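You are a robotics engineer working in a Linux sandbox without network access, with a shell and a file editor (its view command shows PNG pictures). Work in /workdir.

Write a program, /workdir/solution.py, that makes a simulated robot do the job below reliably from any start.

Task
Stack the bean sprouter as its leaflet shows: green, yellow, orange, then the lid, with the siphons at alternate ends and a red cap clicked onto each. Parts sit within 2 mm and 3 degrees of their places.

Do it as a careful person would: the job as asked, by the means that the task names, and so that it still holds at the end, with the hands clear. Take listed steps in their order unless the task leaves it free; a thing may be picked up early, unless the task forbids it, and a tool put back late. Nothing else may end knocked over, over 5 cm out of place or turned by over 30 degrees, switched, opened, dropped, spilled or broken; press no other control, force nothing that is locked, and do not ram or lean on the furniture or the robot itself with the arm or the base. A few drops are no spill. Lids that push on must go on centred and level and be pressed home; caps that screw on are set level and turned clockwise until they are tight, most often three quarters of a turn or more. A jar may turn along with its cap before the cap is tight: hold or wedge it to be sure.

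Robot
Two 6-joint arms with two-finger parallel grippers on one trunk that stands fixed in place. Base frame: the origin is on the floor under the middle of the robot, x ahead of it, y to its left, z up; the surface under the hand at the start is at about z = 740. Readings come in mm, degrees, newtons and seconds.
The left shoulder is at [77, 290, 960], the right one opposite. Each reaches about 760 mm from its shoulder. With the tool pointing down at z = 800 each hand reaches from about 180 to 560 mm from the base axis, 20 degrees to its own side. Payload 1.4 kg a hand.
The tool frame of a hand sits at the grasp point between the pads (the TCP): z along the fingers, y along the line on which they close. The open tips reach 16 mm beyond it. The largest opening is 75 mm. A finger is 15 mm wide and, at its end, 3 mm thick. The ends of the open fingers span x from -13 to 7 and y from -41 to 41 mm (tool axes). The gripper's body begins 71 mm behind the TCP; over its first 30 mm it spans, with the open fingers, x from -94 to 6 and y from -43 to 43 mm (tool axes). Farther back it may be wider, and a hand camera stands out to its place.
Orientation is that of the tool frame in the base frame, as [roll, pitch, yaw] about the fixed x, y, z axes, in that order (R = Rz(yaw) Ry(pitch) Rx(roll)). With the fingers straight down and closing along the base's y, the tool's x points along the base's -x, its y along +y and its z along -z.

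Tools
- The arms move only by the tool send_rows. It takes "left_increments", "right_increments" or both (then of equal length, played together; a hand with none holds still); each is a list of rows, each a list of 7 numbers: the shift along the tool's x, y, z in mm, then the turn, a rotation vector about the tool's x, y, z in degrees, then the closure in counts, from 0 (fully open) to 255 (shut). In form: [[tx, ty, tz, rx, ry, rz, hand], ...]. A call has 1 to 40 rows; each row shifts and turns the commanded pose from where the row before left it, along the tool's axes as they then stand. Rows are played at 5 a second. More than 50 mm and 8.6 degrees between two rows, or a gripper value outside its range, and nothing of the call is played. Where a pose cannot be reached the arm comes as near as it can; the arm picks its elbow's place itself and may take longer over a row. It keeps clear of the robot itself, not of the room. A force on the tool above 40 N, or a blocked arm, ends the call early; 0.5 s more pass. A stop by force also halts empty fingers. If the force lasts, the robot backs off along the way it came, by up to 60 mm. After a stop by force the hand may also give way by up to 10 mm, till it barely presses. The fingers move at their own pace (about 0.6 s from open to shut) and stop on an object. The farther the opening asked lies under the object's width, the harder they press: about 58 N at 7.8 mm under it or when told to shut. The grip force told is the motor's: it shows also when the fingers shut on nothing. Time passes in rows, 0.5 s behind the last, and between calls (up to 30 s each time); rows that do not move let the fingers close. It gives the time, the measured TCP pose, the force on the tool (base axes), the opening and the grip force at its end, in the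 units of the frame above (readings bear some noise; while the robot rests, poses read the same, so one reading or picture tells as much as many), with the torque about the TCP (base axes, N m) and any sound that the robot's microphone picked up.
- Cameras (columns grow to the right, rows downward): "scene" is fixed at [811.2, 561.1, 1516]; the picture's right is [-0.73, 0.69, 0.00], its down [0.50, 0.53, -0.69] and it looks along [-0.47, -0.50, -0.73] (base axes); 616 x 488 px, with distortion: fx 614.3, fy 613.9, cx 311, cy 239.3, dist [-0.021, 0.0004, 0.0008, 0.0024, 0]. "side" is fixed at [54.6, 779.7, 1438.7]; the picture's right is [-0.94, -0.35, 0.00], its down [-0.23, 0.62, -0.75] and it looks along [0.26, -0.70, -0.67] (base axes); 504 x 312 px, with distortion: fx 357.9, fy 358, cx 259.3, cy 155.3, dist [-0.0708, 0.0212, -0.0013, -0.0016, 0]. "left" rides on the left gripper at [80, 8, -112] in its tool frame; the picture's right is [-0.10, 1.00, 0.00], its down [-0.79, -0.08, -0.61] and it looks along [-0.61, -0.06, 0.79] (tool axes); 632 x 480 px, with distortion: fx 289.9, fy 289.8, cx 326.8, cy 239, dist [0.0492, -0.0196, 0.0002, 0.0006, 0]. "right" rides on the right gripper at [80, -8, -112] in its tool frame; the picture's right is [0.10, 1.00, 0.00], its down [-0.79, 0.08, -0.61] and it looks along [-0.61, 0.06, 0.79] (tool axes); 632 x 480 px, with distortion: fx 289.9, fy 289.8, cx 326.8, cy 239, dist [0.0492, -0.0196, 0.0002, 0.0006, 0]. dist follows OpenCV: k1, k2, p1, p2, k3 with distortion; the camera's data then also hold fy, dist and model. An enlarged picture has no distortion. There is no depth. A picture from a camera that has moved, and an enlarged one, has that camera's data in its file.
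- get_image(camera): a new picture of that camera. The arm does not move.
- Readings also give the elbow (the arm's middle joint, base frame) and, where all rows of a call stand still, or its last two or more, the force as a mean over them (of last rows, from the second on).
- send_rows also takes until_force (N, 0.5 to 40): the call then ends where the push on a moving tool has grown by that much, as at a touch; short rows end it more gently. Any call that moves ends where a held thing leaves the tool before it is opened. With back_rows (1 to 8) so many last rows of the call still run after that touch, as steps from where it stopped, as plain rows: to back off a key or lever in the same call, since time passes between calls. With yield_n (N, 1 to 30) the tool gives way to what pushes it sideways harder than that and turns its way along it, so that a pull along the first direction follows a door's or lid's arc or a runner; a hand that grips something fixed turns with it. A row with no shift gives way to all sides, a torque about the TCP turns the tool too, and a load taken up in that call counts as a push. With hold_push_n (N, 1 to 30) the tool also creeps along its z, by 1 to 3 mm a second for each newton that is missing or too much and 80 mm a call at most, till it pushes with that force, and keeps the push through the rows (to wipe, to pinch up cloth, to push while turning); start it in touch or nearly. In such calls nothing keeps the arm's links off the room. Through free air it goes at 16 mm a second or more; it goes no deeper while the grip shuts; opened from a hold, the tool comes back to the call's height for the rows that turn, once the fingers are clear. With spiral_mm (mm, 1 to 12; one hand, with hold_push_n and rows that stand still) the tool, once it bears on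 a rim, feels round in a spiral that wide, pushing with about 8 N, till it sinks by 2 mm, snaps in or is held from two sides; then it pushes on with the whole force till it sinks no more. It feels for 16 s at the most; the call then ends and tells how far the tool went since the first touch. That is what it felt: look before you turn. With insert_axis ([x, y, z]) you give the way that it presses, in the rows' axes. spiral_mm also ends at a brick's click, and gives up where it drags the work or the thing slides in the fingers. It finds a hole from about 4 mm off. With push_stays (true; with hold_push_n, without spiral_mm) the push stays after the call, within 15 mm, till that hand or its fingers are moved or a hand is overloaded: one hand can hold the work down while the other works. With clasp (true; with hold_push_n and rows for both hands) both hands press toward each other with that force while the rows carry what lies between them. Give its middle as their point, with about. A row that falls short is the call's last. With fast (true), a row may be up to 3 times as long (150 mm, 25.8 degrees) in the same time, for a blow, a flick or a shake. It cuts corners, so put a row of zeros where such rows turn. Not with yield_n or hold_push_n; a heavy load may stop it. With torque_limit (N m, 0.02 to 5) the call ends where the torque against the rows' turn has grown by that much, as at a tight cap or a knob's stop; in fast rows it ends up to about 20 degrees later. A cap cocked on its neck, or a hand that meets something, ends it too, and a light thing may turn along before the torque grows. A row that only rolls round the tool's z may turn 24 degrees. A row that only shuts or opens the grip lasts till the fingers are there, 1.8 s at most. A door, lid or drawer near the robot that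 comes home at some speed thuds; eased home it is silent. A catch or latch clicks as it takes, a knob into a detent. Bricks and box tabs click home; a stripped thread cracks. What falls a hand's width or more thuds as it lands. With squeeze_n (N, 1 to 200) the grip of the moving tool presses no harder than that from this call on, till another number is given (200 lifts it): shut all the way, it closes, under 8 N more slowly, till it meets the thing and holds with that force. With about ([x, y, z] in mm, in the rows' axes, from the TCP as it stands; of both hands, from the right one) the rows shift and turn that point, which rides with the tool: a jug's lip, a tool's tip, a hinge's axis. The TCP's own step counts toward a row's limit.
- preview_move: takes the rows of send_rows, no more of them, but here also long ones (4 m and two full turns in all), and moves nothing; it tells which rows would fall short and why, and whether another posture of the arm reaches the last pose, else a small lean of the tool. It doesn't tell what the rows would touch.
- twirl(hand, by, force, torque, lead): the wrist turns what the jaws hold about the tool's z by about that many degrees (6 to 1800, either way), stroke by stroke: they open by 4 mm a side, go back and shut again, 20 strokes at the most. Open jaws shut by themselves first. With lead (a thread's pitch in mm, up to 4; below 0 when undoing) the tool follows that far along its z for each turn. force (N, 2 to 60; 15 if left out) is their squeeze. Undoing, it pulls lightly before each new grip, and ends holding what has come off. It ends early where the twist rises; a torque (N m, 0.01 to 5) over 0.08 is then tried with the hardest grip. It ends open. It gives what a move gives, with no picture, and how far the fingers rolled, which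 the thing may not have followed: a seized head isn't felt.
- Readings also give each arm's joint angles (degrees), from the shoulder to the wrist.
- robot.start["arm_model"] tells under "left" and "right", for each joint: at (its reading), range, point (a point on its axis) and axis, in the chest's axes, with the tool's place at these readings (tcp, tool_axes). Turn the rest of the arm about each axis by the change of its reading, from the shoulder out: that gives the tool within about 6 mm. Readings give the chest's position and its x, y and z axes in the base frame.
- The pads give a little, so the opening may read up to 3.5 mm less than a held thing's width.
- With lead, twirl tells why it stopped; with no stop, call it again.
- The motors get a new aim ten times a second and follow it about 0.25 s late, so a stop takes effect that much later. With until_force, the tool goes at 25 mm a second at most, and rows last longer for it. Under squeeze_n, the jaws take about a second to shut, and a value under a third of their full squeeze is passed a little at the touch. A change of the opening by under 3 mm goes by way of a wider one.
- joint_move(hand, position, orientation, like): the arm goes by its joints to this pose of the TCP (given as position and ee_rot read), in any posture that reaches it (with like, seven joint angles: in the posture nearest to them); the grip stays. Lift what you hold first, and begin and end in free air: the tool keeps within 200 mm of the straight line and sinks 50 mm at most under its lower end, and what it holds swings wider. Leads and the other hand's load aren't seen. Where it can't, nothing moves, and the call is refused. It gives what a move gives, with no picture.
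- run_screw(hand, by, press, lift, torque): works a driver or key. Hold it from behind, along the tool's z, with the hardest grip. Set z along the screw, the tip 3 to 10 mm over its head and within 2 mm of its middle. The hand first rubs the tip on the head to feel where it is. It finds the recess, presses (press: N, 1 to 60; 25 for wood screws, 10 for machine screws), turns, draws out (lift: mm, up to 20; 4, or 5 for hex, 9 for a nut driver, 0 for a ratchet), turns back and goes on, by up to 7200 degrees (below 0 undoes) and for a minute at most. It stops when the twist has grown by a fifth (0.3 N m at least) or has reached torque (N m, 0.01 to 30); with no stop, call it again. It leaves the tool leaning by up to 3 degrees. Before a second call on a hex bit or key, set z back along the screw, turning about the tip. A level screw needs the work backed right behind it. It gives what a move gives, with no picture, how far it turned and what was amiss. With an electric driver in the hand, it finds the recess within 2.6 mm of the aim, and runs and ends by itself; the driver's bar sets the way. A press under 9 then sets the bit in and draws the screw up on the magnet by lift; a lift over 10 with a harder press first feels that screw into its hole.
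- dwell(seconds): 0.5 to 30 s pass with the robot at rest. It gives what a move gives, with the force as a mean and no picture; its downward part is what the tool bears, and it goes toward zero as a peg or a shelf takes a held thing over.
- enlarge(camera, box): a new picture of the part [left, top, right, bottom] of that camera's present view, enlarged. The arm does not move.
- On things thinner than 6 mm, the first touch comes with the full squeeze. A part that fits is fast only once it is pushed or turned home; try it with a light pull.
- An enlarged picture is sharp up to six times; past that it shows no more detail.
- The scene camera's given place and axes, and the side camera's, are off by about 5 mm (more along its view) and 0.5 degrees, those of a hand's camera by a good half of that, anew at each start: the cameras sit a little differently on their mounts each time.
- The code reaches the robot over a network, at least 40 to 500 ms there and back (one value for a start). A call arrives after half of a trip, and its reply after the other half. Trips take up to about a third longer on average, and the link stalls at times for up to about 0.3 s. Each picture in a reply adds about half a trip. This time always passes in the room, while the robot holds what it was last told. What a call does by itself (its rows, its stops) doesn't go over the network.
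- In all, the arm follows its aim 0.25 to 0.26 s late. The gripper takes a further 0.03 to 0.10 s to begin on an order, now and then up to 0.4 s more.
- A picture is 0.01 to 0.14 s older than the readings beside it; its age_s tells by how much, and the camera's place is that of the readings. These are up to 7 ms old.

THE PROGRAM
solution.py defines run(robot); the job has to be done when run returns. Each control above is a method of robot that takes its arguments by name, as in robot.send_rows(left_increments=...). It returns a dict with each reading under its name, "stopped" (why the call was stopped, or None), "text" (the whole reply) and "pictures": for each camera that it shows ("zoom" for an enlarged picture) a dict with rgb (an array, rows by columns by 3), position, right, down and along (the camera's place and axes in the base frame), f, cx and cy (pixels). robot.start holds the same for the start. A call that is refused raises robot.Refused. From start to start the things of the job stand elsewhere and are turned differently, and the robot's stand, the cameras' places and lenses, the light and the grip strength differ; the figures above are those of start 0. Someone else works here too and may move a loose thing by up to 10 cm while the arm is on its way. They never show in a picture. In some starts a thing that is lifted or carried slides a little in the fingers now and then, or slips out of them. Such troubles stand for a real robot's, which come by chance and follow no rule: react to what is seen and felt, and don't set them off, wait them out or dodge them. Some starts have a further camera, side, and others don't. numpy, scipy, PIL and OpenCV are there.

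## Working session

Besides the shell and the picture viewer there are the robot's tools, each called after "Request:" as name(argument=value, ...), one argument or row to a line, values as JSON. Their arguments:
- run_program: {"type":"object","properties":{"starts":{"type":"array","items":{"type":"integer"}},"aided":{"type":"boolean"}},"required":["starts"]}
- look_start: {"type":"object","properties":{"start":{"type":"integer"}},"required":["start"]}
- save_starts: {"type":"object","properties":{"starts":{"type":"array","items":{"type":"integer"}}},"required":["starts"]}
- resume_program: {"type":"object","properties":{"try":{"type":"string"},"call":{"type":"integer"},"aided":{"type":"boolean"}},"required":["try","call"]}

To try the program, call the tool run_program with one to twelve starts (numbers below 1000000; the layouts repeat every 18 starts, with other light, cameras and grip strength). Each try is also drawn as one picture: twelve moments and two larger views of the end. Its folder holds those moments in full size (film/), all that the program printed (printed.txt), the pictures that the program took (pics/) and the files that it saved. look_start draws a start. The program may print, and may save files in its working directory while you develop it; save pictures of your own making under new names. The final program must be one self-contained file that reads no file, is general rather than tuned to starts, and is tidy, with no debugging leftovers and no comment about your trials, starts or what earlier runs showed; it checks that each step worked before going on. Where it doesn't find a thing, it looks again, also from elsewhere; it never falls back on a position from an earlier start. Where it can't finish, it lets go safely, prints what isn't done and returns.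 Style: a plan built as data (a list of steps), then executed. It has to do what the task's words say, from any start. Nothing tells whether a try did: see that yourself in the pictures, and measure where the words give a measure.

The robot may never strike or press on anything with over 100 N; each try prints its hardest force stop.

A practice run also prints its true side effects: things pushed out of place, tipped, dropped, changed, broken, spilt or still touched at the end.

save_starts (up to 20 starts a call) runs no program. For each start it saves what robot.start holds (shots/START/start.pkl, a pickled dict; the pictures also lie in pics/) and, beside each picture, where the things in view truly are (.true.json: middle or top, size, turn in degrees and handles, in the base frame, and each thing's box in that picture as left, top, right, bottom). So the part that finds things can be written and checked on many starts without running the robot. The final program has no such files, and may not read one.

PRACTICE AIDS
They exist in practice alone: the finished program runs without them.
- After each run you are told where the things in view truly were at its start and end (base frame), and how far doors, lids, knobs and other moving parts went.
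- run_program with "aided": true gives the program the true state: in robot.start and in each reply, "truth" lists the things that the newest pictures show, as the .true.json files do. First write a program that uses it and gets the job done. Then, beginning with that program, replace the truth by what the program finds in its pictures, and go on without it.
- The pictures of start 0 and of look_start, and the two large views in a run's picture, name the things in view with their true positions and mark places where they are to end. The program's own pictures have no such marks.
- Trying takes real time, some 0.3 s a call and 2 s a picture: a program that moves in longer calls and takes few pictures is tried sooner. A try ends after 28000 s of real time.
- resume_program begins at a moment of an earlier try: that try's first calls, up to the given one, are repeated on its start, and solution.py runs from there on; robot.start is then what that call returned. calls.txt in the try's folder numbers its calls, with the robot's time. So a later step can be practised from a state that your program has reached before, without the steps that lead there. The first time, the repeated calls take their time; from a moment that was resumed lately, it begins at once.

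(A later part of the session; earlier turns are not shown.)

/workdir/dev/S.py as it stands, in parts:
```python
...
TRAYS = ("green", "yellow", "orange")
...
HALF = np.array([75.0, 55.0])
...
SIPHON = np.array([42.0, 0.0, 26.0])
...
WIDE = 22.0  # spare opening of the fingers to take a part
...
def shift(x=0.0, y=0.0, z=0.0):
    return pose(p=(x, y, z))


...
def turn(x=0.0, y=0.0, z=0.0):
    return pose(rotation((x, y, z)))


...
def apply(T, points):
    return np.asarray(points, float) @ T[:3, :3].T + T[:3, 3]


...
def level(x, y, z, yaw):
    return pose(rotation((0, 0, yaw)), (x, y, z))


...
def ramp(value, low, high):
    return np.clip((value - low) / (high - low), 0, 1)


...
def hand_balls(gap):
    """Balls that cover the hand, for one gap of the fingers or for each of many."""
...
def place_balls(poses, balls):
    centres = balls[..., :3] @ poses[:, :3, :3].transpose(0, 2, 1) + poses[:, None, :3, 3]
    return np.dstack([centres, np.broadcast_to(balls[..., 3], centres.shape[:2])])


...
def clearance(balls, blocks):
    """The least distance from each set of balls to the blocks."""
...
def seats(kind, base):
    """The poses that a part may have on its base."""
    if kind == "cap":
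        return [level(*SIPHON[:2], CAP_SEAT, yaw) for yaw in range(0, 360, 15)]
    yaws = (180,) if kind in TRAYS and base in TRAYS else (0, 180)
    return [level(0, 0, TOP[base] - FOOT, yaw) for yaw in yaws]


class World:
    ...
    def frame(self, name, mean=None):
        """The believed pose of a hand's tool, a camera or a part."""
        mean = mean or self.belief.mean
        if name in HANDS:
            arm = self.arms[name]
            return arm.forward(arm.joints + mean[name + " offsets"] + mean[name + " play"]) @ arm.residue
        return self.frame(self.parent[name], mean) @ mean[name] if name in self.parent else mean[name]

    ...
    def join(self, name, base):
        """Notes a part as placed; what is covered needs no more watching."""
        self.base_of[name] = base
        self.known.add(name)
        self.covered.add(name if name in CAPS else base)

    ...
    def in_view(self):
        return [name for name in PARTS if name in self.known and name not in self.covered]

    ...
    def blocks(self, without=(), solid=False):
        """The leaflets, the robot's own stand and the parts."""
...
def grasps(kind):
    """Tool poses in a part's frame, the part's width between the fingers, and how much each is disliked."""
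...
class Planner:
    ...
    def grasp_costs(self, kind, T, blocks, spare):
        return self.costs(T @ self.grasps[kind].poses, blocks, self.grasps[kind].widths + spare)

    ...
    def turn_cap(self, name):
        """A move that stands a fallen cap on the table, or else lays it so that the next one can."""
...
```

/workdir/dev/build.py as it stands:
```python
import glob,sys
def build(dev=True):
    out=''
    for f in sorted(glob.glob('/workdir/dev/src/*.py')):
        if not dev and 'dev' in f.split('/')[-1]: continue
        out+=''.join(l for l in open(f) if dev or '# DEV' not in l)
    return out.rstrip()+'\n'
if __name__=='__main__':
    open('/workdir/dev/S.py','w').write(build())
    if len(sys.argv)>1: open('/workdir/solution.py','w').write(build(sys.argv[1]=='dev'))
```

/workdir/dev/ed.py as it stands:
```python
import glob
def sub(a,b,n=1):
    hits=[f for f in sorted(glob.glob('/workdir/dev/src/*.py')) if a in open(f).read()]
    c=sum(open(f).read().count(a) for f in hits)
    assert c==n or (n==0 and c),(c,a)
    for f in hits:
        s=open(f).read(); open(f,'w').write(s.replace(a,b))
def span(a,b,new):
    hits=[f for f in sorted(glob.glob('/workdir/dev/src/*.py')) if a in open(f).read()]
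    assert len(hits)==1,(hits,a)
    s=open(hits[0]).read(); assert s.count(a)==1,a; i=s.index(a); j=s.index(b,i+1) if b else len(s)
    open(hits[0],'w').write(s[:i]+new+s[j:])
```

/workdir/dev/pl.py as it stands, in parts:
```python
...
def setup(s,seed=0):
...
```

```bash
cd /workdir/runs/054_start183; sed -n 203,292p calls.txt | awk '{printf "%s:%d:%s ",$1,$2,substr($4,1,4)}'; echo; ls pics/*.png | sed 's/pics\///;s/.png//' | sort -n | awk -F_ '$1>=205&&$1<=320{printf "%s%s ",$1,substr($2,1,1)}'
```

```text
203:218:send 204:218:enla 205:220:send 206:220:enla 207:221:send 208:222:enla 209:224:send 210:225:enla 211:225:enla 212:225:prev 213:226:prev 214:232:send 215:233:prev 216:234:send 217:234:enla 218:235:enla 219:235:enla 220:235:enla 221:235:enla 222:236:enla 223:236:enla 224:236:enla 225:239:send 226:240:send 227:240:prev 228:242:send 229:242:get_ 230:243:enla 231:244:enla 232:244:enla 233:244:enla 234:245:get_ 235:246:get_ 236:246:enla 237:247:enla 238:247:enla 239:247:enla 240:249:prev 241:249:prev 242:249:prev 243:253:send 244:253:enla 245:255:send 246:255:enla 247:257:send 248:258:send 249:258:enla 250:264:send 251:264:enla 252:267:send 253:267:enla 254:267:prev 255:268:prev 256:268:prev 257:268:prev 258:277:send 259:280:send 260:281:get_ 261:282:send 262:283:send 263:284:send 264:286:send 265:287:send 266:289:send 267:290:get_ 268:290:enla 269:291:enla 270:291:enla 271:291:enla 272:292:get_ 273:293:get_ 274:294:enla 275:294:enla 276:294:get_ 277:294:enla 278:295:get_ 279:296:get_ 280:297:get_ 281:297:get_ 282:298:get_ 283:298:get_ 284:299:enla 285:301:prev 286:303:send 287:304:prev 288:304:prev 289:313:send 290:314:send 291:314:enla 292:316:send 
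206z 207z 208z 209z 213z 214z 215z 216z 217z 218z 219z 220z 221l 222r 223s 228z 230z 233z 235z 237z 238z 245z 246z 247z 248z 249z 250z 251z 252z 257l 258z 259z 260z 261z 262r 264s 265z 266z 267z 268z 273z 275z 278z 281z 283z 291l 298l 299z 300z 301z 302z 303r 304s 305z 306z 307l 308z 309s 310s 311l 312r 313l 314l 315z 
```

```bash
cd /workdir/runs/054_start183; python3 - <<'E'
import cv2,glob,numpy as np
ims=[]
for n in (245,247,257,264,273,275,278,281,283,291,298,304):
    f=glob.glob(f'pics/{n}_*.png')[0]; im=cv2.resize(cv2.imread(f),(330,255)); cv2.putText(im,f[5:-4],(4,20),0,.7,(0,255,255),2); ims.append(im)
cv2.imwrite('/workdir/pics/b183.png',np.vstack([np.hstack(ims[i:i+4]) for i in (0,4,8)]))
E
```

```text
(no output)
```

View /workdir/pics/b183.png

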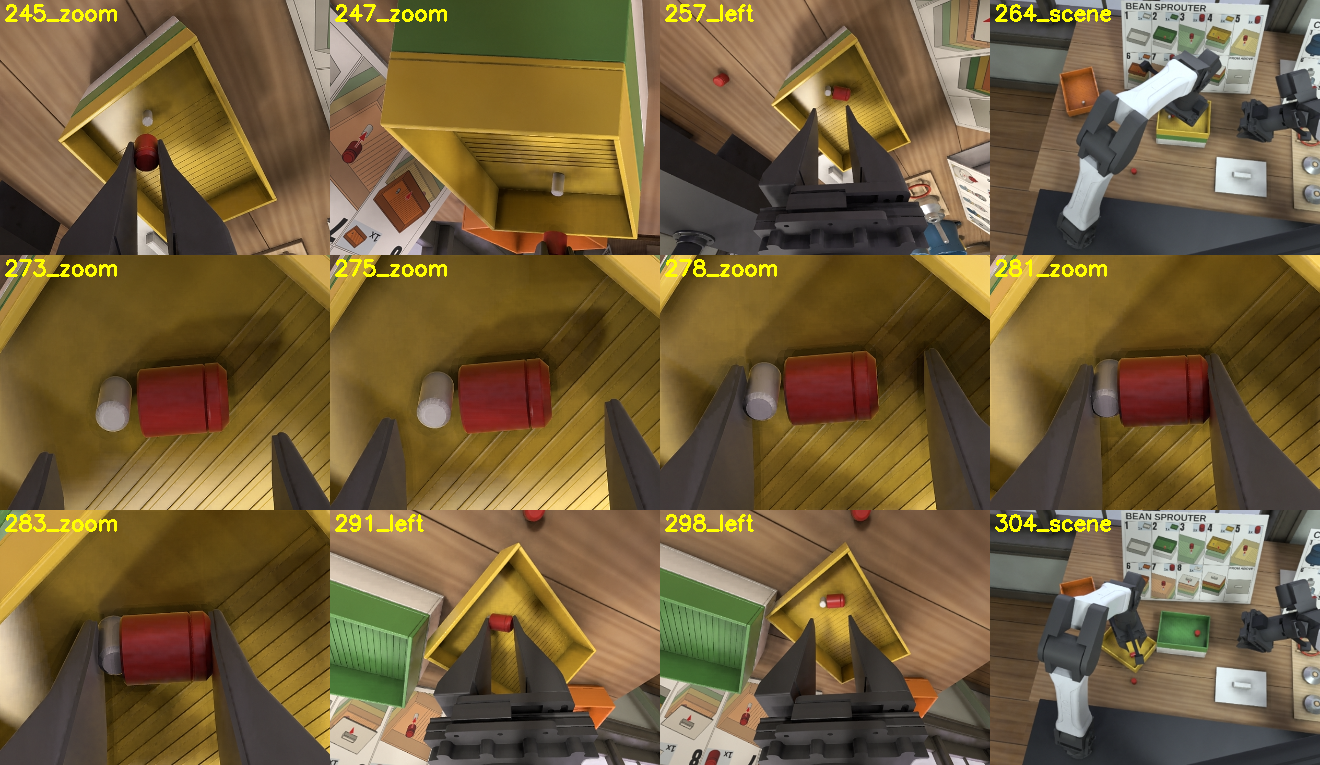

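```bash
cd /workdir/dev; cat src/70_planner.py | sed -n 1,165p; grep -n "def blocks" -A24 src/40_belief.py; grep -n "def part_blocks" -A16 src/*.py | cut -d- -f3-
```

```text
# ----------------------------------------------------------------- planning

Grasps = namedtuple("Grasps", "poses widths dislikes")
Move = namedtuple("Move", "cost name hand grasp width base seat spare", defaults=[WIDE])


def grasps(kind):
    """Tool poses in a part's frame, the part's width between the fingers, and how much each is disliked."""
    if kind == "cap":
        holds = [((0, 0, 15), yaw, 2 * CAP_RADIUS, 0.0) for yaw in range(0, 360, 15)]
    elif kind == "lid":
        holds = [((0, 0, 24), way + 90 * ends, 2 * HANDLE[1 - ends], ends) for way in (0, 180) for ends in (0, 1)]
    else:
        x, y = HALF - WALL / 2
        holds = [hold for side, way, offset in itertools.product((-1, 1), (0, 180), (0, -22, 22))
                 for hold in (((offset, side * y, 29), way, WALL, abs(offset) / 25),
                              ((side * x, offset, 29), way + 90, WALL, 0.5 + 0.1 * side + abs(offset) / 25))]
    leans = range(-40, 51, 10) if kind == "cap" else range(-30, 41, 10)
    options = [(hand_pose(point, yaw, lean) @ shift(1.5, 0, -8), width, dislike + (lean / 22) ** 2)
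               for point, yaw, width, dislike in holds for lean in leans]
    return Grasps(*map(np.array, zip(*options)))


class Planner:
    """Chooses the hand and the grasp, and a place to set a part down where one grasp won't do."""

    def __init__(self, world):
        self.world = world
        self.grasps = {step.part: grasps(step.part) for step in PLAN}
        self.failed = {hand: [] for hand in HANDS}
        self.ground = None

    def costs(self, poses, blocks, opening):
        """For each hand and tool pose, how tight it is there and above it for the joints and the fingers."""
        both = np.stack([poses, shift(z=HOVER) @ poses])
        near = [(B, half) for B, half in blocks if norm(B[:3, 3] - poses[:, :3, 3], axis=1).min() < norm(half) + 200]
        near += [(shift(z=TABLE - 106), np.array([2e3, 2e3, 100]))]
        costs = np.full((2, len(poses)), np.inf)
        for cost, hand in zip(costs, HANDS):
            margin = self.world.margin(hand, both).min(0)
            able = margin > 3
            if able.any():
                gaps = np.broadcast_to(opening, able.shape)[able]
                room = np.minimum(*(clearance(self.world.arms[hand].balls(T[able], gaps), near) for T in both))
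                tight = 3 * ramp(margin[able], 25, 3) ** 3 + 3 * ramp(room, 14, 2) ** 2
                reach = norm(poses[able, :2, 3] - self.world.arms[hand].base[:2], axis=1)
                cost[able] = np.where(room > 2, tight + reach / 1000, np.inf)
            for T in self.failed[hand]:
                alike = norm((poses - T)[:, :3, :3], axis=(1, 2)) < 0.5
                cost += (0.6 + 0.6 * alike) * (norm((poses - T)[:, :3, 3], axis=1) < 25)
        return costs

    def grasp_costs(self, kind, T, blocks, spare):
        return self.costs(T @ self.grasps[kind].poses, blocks, self.grasps[kind].widths + spare)

    def best(self, name, picking, placing, base, seat):
        poses, widths, dislikes = self.grasps[kind_of(name)]
        total = picking + placing + dislikes
        hand, grasp = np.unravel_index(np.argmin(total), total.shape)
        return Move(total[hand, grasp], name, HANDS[hand], poses[grasp], widths[grasp], base, seat)

    def direct(self, names, base, below, options):
        """The best move of one of the parts to one of the seats on a base at below, and what placing costs."""
        kind = kind_of(names[0])
        blocks = self.world.blocks(names)
        placings = [self.grasp_costs(kind, below @ seat, blocks, LOOSE) for seat in options]
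        moves = [self.best(name, picking, placing, base, seat)
                 for name, picking in zip(names, map(self.picking, names)) for seat, placing in zip(options, placings)]
        return min(moves, key=lambda move: move.cost), np.min(placings, 0)

    def picking(self, name):
        """What each grasp costs where the part is now; the hand's camera should see the part on the way in."""
        kind, T, blocks = kind_of(name), self.world.frame(name), self.world.blocks([name])
        cameras = (T @ self.grasps[kind].poses @ self.world.belief.mean["left camera"])[:, :3, 3]
        seen = in_sight(T[:3, 3] + (0, 0, 8), cameras, blocks, np.zeros((0, 4)))
        return self.grasp_costs(kind, T, blocks, WIDE) + 4 * ~seen

    def first_seat(self):
        """Which way round the first tray goes, so that all three are easiest to place."""
        def effort(seat):
            below, total = self.world.frame("dish"), 0.0
            for name, base in zip(TRAYS, ("dish",) + TRAYS):
                seat = seat if base == "dish" else seats(name, base)[0]
                total += min(self.direct([name], base, below, [seat])[0].cost, 9)
                below = below @ seat
            return total
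        return min(seats(TRAYS[0], "dish"), key=effort)

    def note_ground(self):
        """Where the parts stand, and between them, there is free table."""
        points = np.vstack([apply(self.world.frame(name), corners(kind_of(name))) for name in self.world.in_view()])
        self.ground = cv2.convexHull(points[:, :2].astype(np.float32))

    def free_places(self, name):
        """Level poses on the table where a part has room, the nearest first."""
        kind, T = kind_of(name), self.world.frame(name)
        steps, yaws = range(-450, 451, 25), (0,) if kind == "cap" else range(0, 360, 30)
        places = np.array([level(T[0, 3] + x, T[1, 3] + y, TABLE, yaw_of(T) + yaw)
                           for x, y in sorted(itertools.product(steps, steps), key=norm)
                           if cv2.pointPolygonTest(self.ground, (T[0, 3] + x, T[1, 3] + y), True) > 45 for yaw in yaws])
        blocks = self.world.blocks([name], solid=True) + [(shift(60, 0, TABLE), np.array([100, 500, 100]))]
        return places[clearance(place_balls(places, part_balls(kind)), blocks) > 10]

    def turn_cap(self, name):
        """A move that stands a fallen cap on the table, or else lays it so that the next one can."""
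        T, blocks = self.world.frame(name), self.world.blocks([name])
        middle, axis = apply(T, (0, 0, 11)), T[:3, 2]
        places = self.free_places(name)[:, :3, 3] + (0, 0, 11)
        places = np.vstack([places[:10], places[10::1 + len(places) // 50]])
        yaws = np.arange(0, 360, 30)

        def holds(points, yaws, lean):
            return np.array([hand_pose(point, yaw, lean) @ shift(1, 0, -12) for point in points for yaw in yaws])

        turns, carries = [(40, -36), (-36, 40), (33, -35), (-28, 40)], [(lean, lean) for lean in (0, 20, -20, 33, 50)]
        puts = {lean: holds(places, yaws, lean) for lean in set(itertools.chain(*turns, *carries))}
        putting = {lean: self.costs(poses, blocks, 2 * CAP_RADIUS + WIDE) + norm(poses[:, :3, 3] - middle, axis=1) / 150
                   for lean, poses in puts.items()}
        raising = np.min([np.roll(putting[lean].min(0).reshape(len(places), -1), 6 * (lean > 0), 1)
                          for lean, _ in turns], 0)
        moves = []
        for (lean, final), spare in itertools.product(turns + carries, (WIDE, LOOSE)):
            picks = holds([middle], math.degrees(math.atan2(axis[1], axis[0])) + yaws, lean)
            askew = np.minimum(np.abs(picks[:, :3, 1] @ axis), 1)
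            widths = TOP["cap"] * askew + 2 * CAP_RADIUS * np.sqrt(1 - askew ** 2)
            picking = self.costs(picks, blocks, widths + spare) + widths - 2 * CAP_RADIUS + (WIDE - spare) / 4
            for pick, width, first in zip(picks, widths, picking.T):
                ends = puts[final] @ inv(pick) @ T
                x, y, z = ends[:, :3, 2].T
                headings = np.round(np.degrees(np.arctan2(y, x)) / 30).astype(int)
                later = raising[np.arange(len(ends)) // len(yaws), headings]
                total = first[:, None] + putting[final]
                total += np.select([z > 0.9, np.abs(z) < 0.4], [20 * (1 - z), 12 + later], 30 + later)
                hand, put = np.unravel_index(np.argmin(total), total.shape)
                moves.append(Move(total[hand, put], name, HANDS[hand], inv(T) @ pick, width, None, ends[put], spare))
        return min(moves, key=lambda move: move.cost)

    def plan(self, names, base, options):
        """The next move, if any, toward having one of the parts on its base; one near the stack goes first."""
        names = sorted(names, key=lambda name: self.world.beside(base, name))
        standing = [name for name in names if name not in CAPS or tilt_of(self.world.frame(name)) < 45]
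        urgent = [name for name in names if self.world.beside(base, name) < 90]
        for group in filter(None, [*zip(urgent), standing, *zip(names)]):
            move = self.carry(group, base, options) if group[0] in standing else self.turn_cap(group[0])
            if math.isfinite(move.cost):
                return move
        return None

    def carry(self, names, base, options):
        move, placing = self.direct(names, base, self.world.frame(base), options)
        if move.cost < 7:
            return move
        for name in names:
            kind, blocks, picking = kind_of(name), self.world.blocks([name]), self.picking(name)
            places = self.free_places(name)
            for T in list(places[:12]) + list(places[12::1 + 6 * (len(places) // 900)]):
                there = self.grasp_costs(kind, T, blocks, WIDE)
                first, second = self.best(name, picking, there, None, T), self.best(name, there, placing, base, None)
                cost = 3 + 0.7 * (first.cost + second.cost)
                if cost < move.cost:
                    move = first._replace(cost=cost)
        return move

223:    def blocks(self, without=(), solid=False):
224-        """The leaflets, the robot's own stand and the parts."""
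225-        blocks = [self.leaflet_block(), (shift(10, 0, 832), np.array([155, 435, 35]))]
226-        bottom = max([TABLE] + [self.frame(name)[2, 3] + TOP[name] - FOOT for name in self.covered & set(without)])
227-        for name in PARTS:
228-            if name in self.known.union(self.base_of) - self.covered.union(without):
229-                T = self.frame(name)
230-                blocks += part_blocks(kind_of(name), T, solid)
231-                if self.base_of.get(name) in self.covered:
232-                    under = abs(T[2, 3] - bottom) / 2
233-                    blocks.append((T @ shift(z=-under), np.append(HALF, under)))
234-        return blocks
235-
236-    def balls(self, hand):
237-        return self.arms[hand].balls(self.frame(hand), self.arms[hand].gap)[0]
238-
239-    def margin(self, hand, poses):
240-        return self.arms[hand].margin(np.asarray(poses), self.offsets(hand))
241-
src/30_arm.py:132:def part_blocks(kind, T, solid=False):
    """A part as blocks, each a pose with half sizes."""
    (x, y), top = HALF, TOP[kind]
    if kind == "cap":
        blocks = [((0, 0, top / 2), (CAP_RADIUS - 1, CAP_RADIUS - 1, top / 2))]
    elif kind == "lid":
        blocks = [((0, 0, top / 2), (x, y, top / 2)), ((0, 0, HANDLE[2] / 2), (*HANDLE[:2], HANDLE[2] / 2))]
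    elif solid:
        blocks = [((0, 0, top / 2), (x, y, top / 2))]
    else:
        blocks = [((0, 0, FLOOR[kind] / 2), (x, y, FLOOR[kind] / 2))]
        for side in (-1, 1):
            blocks += [((side * (x - WALL / 2), 0, top / 2), (WALL / 2, y, top / 2)),
                       ((0, side * (y - WALL / 2), top / 2), (x, WALL / 2, top / 2))]
    return [(T @ shift(*centre), np.array(half)) for centre, half in blocks]
```

```bash
cd /workdir/dev; grep -l "turn_cap" *.py | grep -v "^final\|^S.py"; f=$(grep -l "turn_cap" *.py | grep -v "^final\|^S.py" | head -1); [ -n "$f" ] && cat $f | head -40; grep -n "^SIPHON\|^WIDE\|^LOOSE\|^CAP_RADIUS\|^HALF\|^FLOOR\|^TOP\|^WALL\|^ATTEMPTS\|WIDE, " src/00_head.py; sed -n '/^def place_balls/,/^def part_balls/p;/^def clearance/,/^def ball_c/p' src/30_arm.py; grep -n "def in_view" -A3 src/40_belief.py
```

```text
S_old.py
tc.py
x_topple.py
"""Stacks the bean sprouter: three trays with their siphon caps, then the lid.

Lengths are in mm and angles in degrees; poses are 4 x 4 matrices.  A part's
frame lies in the middle of its underside, with x toward the siphon.
"""
import itertools
import math
from collections import namedtuple

import cv2
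import numpy as np
from numpy.linalg import norm
from scipy import ndimage
from scipy.spatial.distance import cdist
from scipy.spatial.transform import Rotation

HANDS = ("left", "right")
TRAYS = ("green", "yellow", "orange")
CAPS = ("cap 1", "cap 2", "cap 3")
PARTS = TRAYS + ("dish", "lid") + CAPS

TABLE = 740.0
HALF = np.array([75.0, 55.0])
WALL = 3.0
ROUNDING = 0.25
FOOT = 8.0
FOOT_INSET = 5.2
DISH_FOOT = 4.0
TOP = {"green": 44.0, "yellow": 44.0, "orange": 44.0, "dish": 46.0, "lid": 11.0, "cap": 21.0}
FLOOR = {"green": 11.0, "yellow": 11.0, "orange": 11.0, "dish": 8.0, "lid": 11.0}
HANDLE = np.array([25.0, 7.5, 32.0])
SIPHON = np.array([42.0, 0.0, 26.0])
CAP_RADIUS = 8.0
CAP_PROFILE = ((8.0, 0.0), (8.0, 18.5), (6.0, 21.0))
LEAFLET_WIDTH = 420.0
CELL = 4.0

OPEN = 75.0
FINGER_OUTLINE = ((-38.7, 0, -30), (-7.9, 0, 16), (5.8, 0, 16), (5.8, 2.8, 16), (5.8, 7.5, -10.6), (5.8, 21.5, -44))
CAP_SEAT = 12.0
30:HALF = np.array([75.0, 55.0])
31:WALL = 3.0
37:TOP = {"green": 44.0, "yellow": 44.0, "orange": 44.0, "dish": 46.0, "lid": 11.0, "cap": 21.0}
38:FLOOR = {"green": 11.0, "yellow": 11.0, "orange": 11.0, "dish": 8.0, "lid": 11.0}
40:SIPHON = np.array([42.0, 0.0, 26.0])
41:SIPHON_PROFILE = ((3.95, 11.0), (3.95, 25.2), (3.2, 26.0))
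42:CAP_RADIUS = 8.0
54:WIDE = 22.0  # spare opening of the fingers to take a part
55:LOOSE = 12.0  # spare opening to let it go
59:ATTEMPTS = 14  # grasps for one step
def place_balls(poses, balls):
    centres = balls[..., :3] @ poses[:, :3, :3].transpose(0, 2, 1) + poses[:, None, :3, 3]
    return np.dstack([centres, np.broadcast_to(balls[..., 3], centres.shape[:2])])


def part_blocks(kind, T, solid=False):
    """A part as blocks, each a pose with half sizes."""
    (x, y), top = HALF, TOP[kind]
    if kind == "cap":
        blocks = [((0, 0, top / 2), (CAP_RADIUS - 1, CAP_RADIUS - 1, top / 2))]
    elif kind == "lid":
        blocks = [((0, 0, top / 2), (x, y, top / 2)), ((0, 0, HANDLE[2] / 2), (*HANDLE[:2], HANDLE[2] / 2))]
    elif solid:
        blocks = [((0, 0, top / 2), (x, y, top / 2))]
    else:
        blocks = [((0, 0, FLOOR[kind] / 2), (x, y, FLOOR[kind] / 2))]
        for side in (-1, 1):
            blocks += [((side * (x - WALL / 2), 0, top / 2), (WALL / 2, y, top / 2)),
                       ((0, side * (y - WALL / 2), top / 2), (x, WALL / 2, top / 2))]
    return [(T @ shift(*centre), np.array(half)) for centre, half in blocks]


def clearance(balls, blocks):
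def clearance(balls, blocks):
    """The least distance from each set of balls to the blocks."""
    """The least distance from each set of balls to the blocks."""
    least = np.full(balls.shape[:-2], 1e3)
    least = np.full(balls.shape[:-2], 1e3)
    for T, half in blocks:
    for T, half in blocks:
        beyond = np.abs(apply(inv(T), balls[..., :3])) - half
        beyond = np.abs(apply(inv(T), balls[..., :3])) - half
        distance = norm(np.maximum(beyond, 0), axis=-1) + np.minimum(beyond.max(-1), 0)
        distance = norm(np.maximum(beyond, 0), axis=-1) + np.minimum(beyond.max(-1), 0)
        least = np.minimum(least, (distance - balls[..., 3]).min(-1))
        least = np.minimum(least, (distance - balls[..., 3]).min(-1))
    return least
    return least




def ball_clearance(balls, others):
def ball_clearance(balls, others):
    others = others.reshape(-1, 4)
    distance = cdist(balls.reshape(-1, 4)[:, :3], others[:, :3]) - others[:, 3]
    return (distance.min(1).reshape(balls.shape[:-1]) - balls[..., 3]).min(-1)


def in_sight(eye, points, blocks, balls):
    """Which of the points no block or ball hides from the eye."""
    way = unit(points - eye)
    length = norm(points - eye, axis=1) - 3
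    nearest = np.clip(way @ (balls[:, :3] - eye).T, 0, length[:, None])
    clear = (norm(eye + nearest[..., None] * way[:, None] - balls[:, :3], axis=2) > balls[:, 3] + 2).all(1)
    for T, half in blocks:
        origin, slope = apply(inv(T), eye), way @ T[:3, :3] + 1e-9
        low, high = (-half - origin) / slope, (half - origin) / slope
        enter, leave = np.minimum(low, high).max(1), np.maximum(low, high).min(1)
        clear &= (enter > leave) | (enter > length) | (leave < 0)
    return clear

213:    def in_view(self):
214-        return [name for name in PARTS if name in self.known and name not in self.covered]
215-
216-    def leaflet_block(self):
```

```bash
cd /workdir/dev; cat tc.py; nproc
```

```text
from pl import *
for s in range(0,18,1):
    st,w,p=setup(s); O=[]
    w.belief.mean['green']=w.frame('dish')@seats('green','dish')[0]; w.join('green','dish')
    for n in CAPS:
        T0=w.belief.mean[n]; w.belief.mean[n]=T0@shift(z=21)@turn(y=180); o=[]
        for k in range(3):
            t=time.time(); m=p.turn_cap(n); o.append(f'{m.cost:.0f}/{tilt_of(m.seat):.0f}')
            if tilt_of(m.seat)<40: break
            ax=m.seat[:3,2]; w.belief.mean[n]=level(*apply(m.seat,(0,0,10))[:2],748,math.degrees(math.atan2(ax[1],ax[0])))@turn(y=90)@shift(z=-10)
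        O.append(' '.join(o)); w.belief.mean[n]=T0
    print(s,' | '.join(O),round(time.time()-t,1))
2
```

```bash
cd /workdir/dev && python3 - <<'E'
from ed import sub
sub('''    def best(self, name, picking''','''    def catching(self, name, poses, widths, spare):
        """Forbids the grasps in which the closing fingers would catch a wall or a siphon along with the part."""
        siphons = [(self.world.frame(tray) @ shift(*SIPHON * (1, 1, 0.5)), np.array([3.5, 3.5, SIPHON[2] / 2]))
                   for tray in self.world.in_view() if tray in TRAYS and tray != name]
        balls = np.stack([place_balls(poses, hand_balls(widths + gap)) for gap in (2, spare / 2, spare)])
        room = clearance(balls, self.world.blocks([name]) + siphons).min(0)
        return np.where(room > 0, ramp(room, 4, 0), np.inf)

    def best(self, name, picking''')
sub('''        cameras = (T @ self.grasps[kind].poses @ self.world.belief.mean["left camera"])[:, :3, 3]
''','''        poses, widths = T @ self.grasps[kind].poses, self.grasps[kind].widths
        cameras = (poses @ self.world.belief.mean["left camera"])[:, :3, 3]
''')
sub('''        return self.grasp_costs(kind, T, blocks, WIDE) + 4 * ~seen''','''        return self.grasp_costs(kind, T, blocks, WIDE) + self.catching(name, poses, widths, WIDE) + 4 * ~seen''')
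sub('''(WIDE - spare) / 4
''','''(WIDE - spare) / 4
            picking += self.catching(name, picks, widths, spare)
''')
E
python3 build.py dev; cat pl.py | head -22; cat > tc2.py <<'E'
from pl import *
from multiprocessing import Pool
def case(i):
    r=np.random.default_rng(i); st,w,p=setup(i%18); base='dish'
    for n in TRAYS[:1+i//18%3]:
        S_=seats(n,base); w.belief.mean[n]=w.frame(base)@S_[r.integers(len(S_))]; w.join(n,base); base=n
    while True:
        c=np.array([42,0])+r.normal(size=2)*(12 if i%2 else 35); L=level(*c,19,r.uniform(0,360))@turn(y=90)@shift(z=-10.5)
        P=apply(L,np.array([(0,y,z) for y in np.linspace(-8,8,9) for z in np.linspace(0,21,11)]))
        if (np.abs(P[:,:2])<HALF-3).all() and norm(P[:,:2]-(42,0),axis=1).min()>4: break
    T=w.belief.mean['cap 1']=w.frame(base)@L
    m=p.turn_cap('cap 1'); old=''
    if len(sys.argv)>2:
        f=p.catching; p.catching=lambda *a:0; o=p.turn_cap('cap 1')
        old='old %.0f %s'%(o.cost,'PINCH' if np.isfinite(o.cost) and np.isinf(f('cap 1',(T@o.grasp)[None],np.array([o.width]),o.spare)[0]) else '')
    return i,c.round(),round(math.degrees(math.atan2(L[1,2],L[0,2]))),(HALF-3-np.abs(P[:,:2]).max(0)).round(),round(float(m.cost),1),round(float(m.width)),old
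with Pool(2) as P_: R=P_.map(case,range(int(sys.argv[1])))
for x in R:
    if np.isinf(x[4]) or 'PINCH' in x[6]: print(*x)
print(len(R),'inf',sum(np.isinf(x[4]) for x in R))
E
time OMP_NUM_THREADS=1 python3 tc2.py 108 old
```

```text
# offline planning through the whole job
from util import *
from multiprocessing import Pool
EXTRA={7:(777,44,-89),1:(695,-36,-96),2:(805,164,-78),6:(775,-13,-89),14:(751,188,-83)}
def setup(s,seed=0):
    st,th=start(s); w=World(st); rng=np.random.default_rng(seed)
    for k,v in th.items():
        if k=='cap':
            for n,T in zip(CAPS,v): w.belief.set(n,T,0.0); w.known.add(n)
        elif k=='leaflet': w.leaflet=level(v[0,3],v[1,3],TABLE,yaw_of(v)+90)@shift(-98,0,0)
        else: w.belief.set(k,v,0.0); w.known.add(k)
    if s in EXTRA: x,y,a=EXTRA[s]; w.leaflet=level(x,y,TABLE,a+90)@shift(-98,0,0)
    if seed:
        for h in HANDS: w.belief.mean[h+' offsets']=rng.normal(size=6)*(1,.7,.7,2.5,1.5,1.5)
    p=Planner(w); p.note_ground(); return st,w,p
def sim(a):
    s,seed=a; st,w,p=setup(s,seed); out=f'{s}/{seed}:'; t0=time.time()
    if w.known!=set(PARTS): return out+' missing'
    for step in PLAN:
        names=[n for n in PARTS if kind_of(n)==step.part and n not in w.base_of]
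        for k in range(4):
            try: m=p.plan(names,step.base,[p.first_seat()] if step.base=='dish' else seats(step.part,step.base))
0 [37. 22.] 6 [23. 21.] 26.6 21 old 21 PINCH
2 [ 24. -14.] 33 [35. 25.] 30.2 24 old 25 PINCH
5 [26. -3.] 103 [36. 37.] 23.2 21 old 17 PINCH
11 [58. 15.] 10 [ 2. 28.] 21.7 16 old 18 PINCH
15 [ 51. -17.] 16 [ 8. 24.] inf 16 old 20 PINCH
19 [ 50. -17.] -79 [12. 23.] inf 16 old 27 PINCH
20 [ 56. -17.] 36 [ 2. 22.] inf 16 old 28 PINCH
21 [23. 19.] -108 [38. 21.] 21.8 16 old 18 PINCH
22 [59. 43.] 172 [2. 0.] inf 16 old 17 PINCH
23 [ 47. -26.] 73 [14. 14.] inf 16 old 27 PINCH
24 [ 54. -41.] -178 [7. 3.] inf 16 old inf 
25 [36. 27.] 81 [27. 14.] inf 16 old inf 
26 [44. 25.] -14 [16. 17.] inf 16 old inf 
27 [51. 12.] 116 [ 9. 27.] inf 16 old 23 PINCH
28 [52. 32.] -45 [7. 6.] inf 16 old inf 
29 [15.  1.] 67 [45. 38.] 21.4 16 old 18 PINCH
30 [46. 23.] -84 [17. 18.] inf 16 old 25 PINCH
31 [ 43. -19.] -122 [16. 20.] inf 16 old 31 PINCH
32 [20. 12.] -144 [38. 27.] 21.5 16 old 18 PINCH
35 [51. 14.] -19 [ 8. 27.] inf 16 old 18 PINCH
36 [32. -9.] 145 [27. 30.] 23.8 21 old 18 PINCH
39 [28.  4.] 54 [31. 35.] 24.0 21 old 18 PINCH
45 [ 50. -11.] -118 [10. 28.] inf 16 old 23 PINCH
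46 [26.  3.] -91 [38. 38.] 24.0 21 old 19 PINCH
47 [ 43. -23.] 37 [16. 16.] inf 16 old inf 
48 [ 48. -36.] -148 [11.  4.] inf 16 old 26 PINCH
49 [22. -1.] 40 [36. 38.] 19.4 16 old 18 PINCH
52 [53. 23.] 143 [ 5. 16.] inf 16 old inf 
53 [57. 16.] -83 [ 6. 24.] inf 16 old 22 PINCH
54 [44. 38.] -25 [15.  3.] inf 16 old 26 PINCH
56 [ 7. 34.] -161 [53.  7.] inf 16 old inf 
57 [48. 19.] 123 [12. 20.] inf 16 old 22 PINCH
58 [16. -8.] 110 [45. 32.] 20.5 16 old 18 PINCH
61 [ 55. -14.] -1 [ 7. 30.] inf 16 old inf 
63 [57. 13.] 132 [ 2. 26.] inf 16 old 27 PINCH
64 [ 51. -33.] -110 [10.  6.] inf 16 old inf 
65 [ 44. -15.] 9 [16. 27.] inf 16 old 21 PINCH
67 [59. 10.] 111 [ 2. 29.] inf 16 old 25 PINCH
68 [39. 35.] -133 [20.  4.] inf 16 old inf 
69 [46. 32.] -95 [17.  9.] inf 16 old inf 
72 [41. 20.] 41 [18. 19.] 21.3 16 old 17 PINCH
73 [ 55. -19.] 163 [ 4. 22.] inf 16 old 18 PINCH
74 [49. 26.] -119 [11. 13.] inf 16 old inf 
75 [55. 22.] 5 [ 6. 21.] inf 16 old 19 PINCH
78 [ 56. -13.] -59 [ 4. 26.] inf 16 old 26 PINCH
81 [51. -9.] -140 [ 8. 31.] 27.2 26 old 20 PINCH
85 [ 29. -11.] 172 [32. 31.] 19.3 16 old 18 PINCH
88 [ 23. -37.] -112 [38.  2.] inf 16 old 28 PINCH
89 [39. 13.] 7 [22. 30.] 26.0 21 old 18 PINCH
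91 [ 51. -16.] 105 [11. 24.] inf 16 old inf 
92 [27. 39.] 13 [33.  3.] inf 16 old inf 
94 [ 36. -19.] -10 [24. 24.] 26.5 21 old 20 PINCH
95 [39. 25.] 137 [20. 14.] 29.7 24 old 25 PINCH
96 [ 53. -15.] -144 [ 5. 24.] inf 16 old inf 
97 [56. -5.] -8 [ 5. 38.] inf 16 old inf 
100 [52. 27.] 15 [ 8. 14.] inf 16 old inf 
102 [21. 30.] -39 [38.  9.] inf 16 old inf 
104 [ 32. -10.] -63 [28. 29.] 23.7 21 old 18 PINCH
105 [57. 24.] -178 [ 4. 20.] inf 16 old inf 
106 [53. 17.] 50 [ 6. 22.] inf 16 old 29 PINCH
107 [19. -1.] -95 [44. 40.] 23.7 21 old 19 PINCH
108 inf 41
real	1m27.998s
user	2m47.977s
sys	0m1.059s
```

```bash
cd /workdir && ls dev dev/src && wc -l dev/src/*.py && diff -r dev/src dev/src_ctx11 | head -150
```

```text
dev:
S.py
S_old.py
__pycache__
base.py
build.py
cal2.py
cal3.py
cal4.py
col.py
drift.py
e2
e3
ed.py
ev.py
ev2.py
ev2show.py
exp.py
final_035.py
final_040.py
final_049.py
final_053.py
fmax
free.py
hb.py
intr.py
kin.py
lg
mv.py
near.py
ov.py
pl.py
push.py
rc.py
refit.py
reg.py
rel.py
res.py
scat.py
sf.py
sip.py
sl.py
sm
src
src_ctx11
src_ctx7
src_ctx8
src_ctx9
t1.py
t2.py
t3.py
t4.py
t5.py
t6.py
t7.py
t8.py
t9.py
tc.py
tc2.py
tight.py
tt
util.py
v1.py
x_rev.py
x_topple.py

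dev/src:
00_head.py
10_geometry.py
20_vision.py
30_arm.py
40_belief.py
50_eyes.py
60_motion.py
70_planner.py
80_job.py
90_dev.py
    87 dev/src/00_head.py
    96 dev/src/10_geometry.py
   356 dev/src/20_vision.py
   177 dev/src/30_arm.py
   241 dev/src/40_belief.py
   327 dev/src/50_eyes.py
   223 dev/src/60_motion.py
   174 dev/src/70_planner.py
   421 dev/src/80_job.py
   147 dev/src/90_dev.py
  2249 total
diff -r dev/src/70_planner.py dev/src_ctx11/70_planner.py
57,64d56
<     def catching(self, name, poses, widths, spare):
<         """Forbids the grasps in which the closing fingers would catch a wall or a siphon along with the part."""
<         siphons = [(self.world.frame(tray) @ shift(*SIPHON * (1, 1, 0.5)), np.array([3.5, 3.5, SIPHON[2] / 2]))
<                    for tray in self.world.in_view() if tray in TRAYS and tray != name]
<         balls = np.stack([place_balls(poses, hand_balls(widths + gap)) for gap in (2, spare / 2, spare)])
<         room = clearance(balls, self.world.blocks([name]) + siphons).min(0)
<         return np.where(room > 0, ramp(room, 4, 0), np.inf)
< 
83,84c75
<         poses, widths = T @ self.grasps[kind].poses, self.grasps[kind].widths
<         cameras = (poses @ self.world.belief.mean["left camera"])[:, :3, 3]
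---
>         cameras = (T @ self.grasps[kind].poses @ self.world.belief.mean["left camera"])[:, :3, 3]
86c77
<         return self.grasp_costs(kind, T, blocks, WIDE) + self.catching(name, poses, widths, WIDE) + 4 * ~seen
---
>         return self.grasp_costs(kind, T, blocks, WIDE) + 4 * ~seen
137d127
<             picking += self.catching(name, picks, widths, spare)
```

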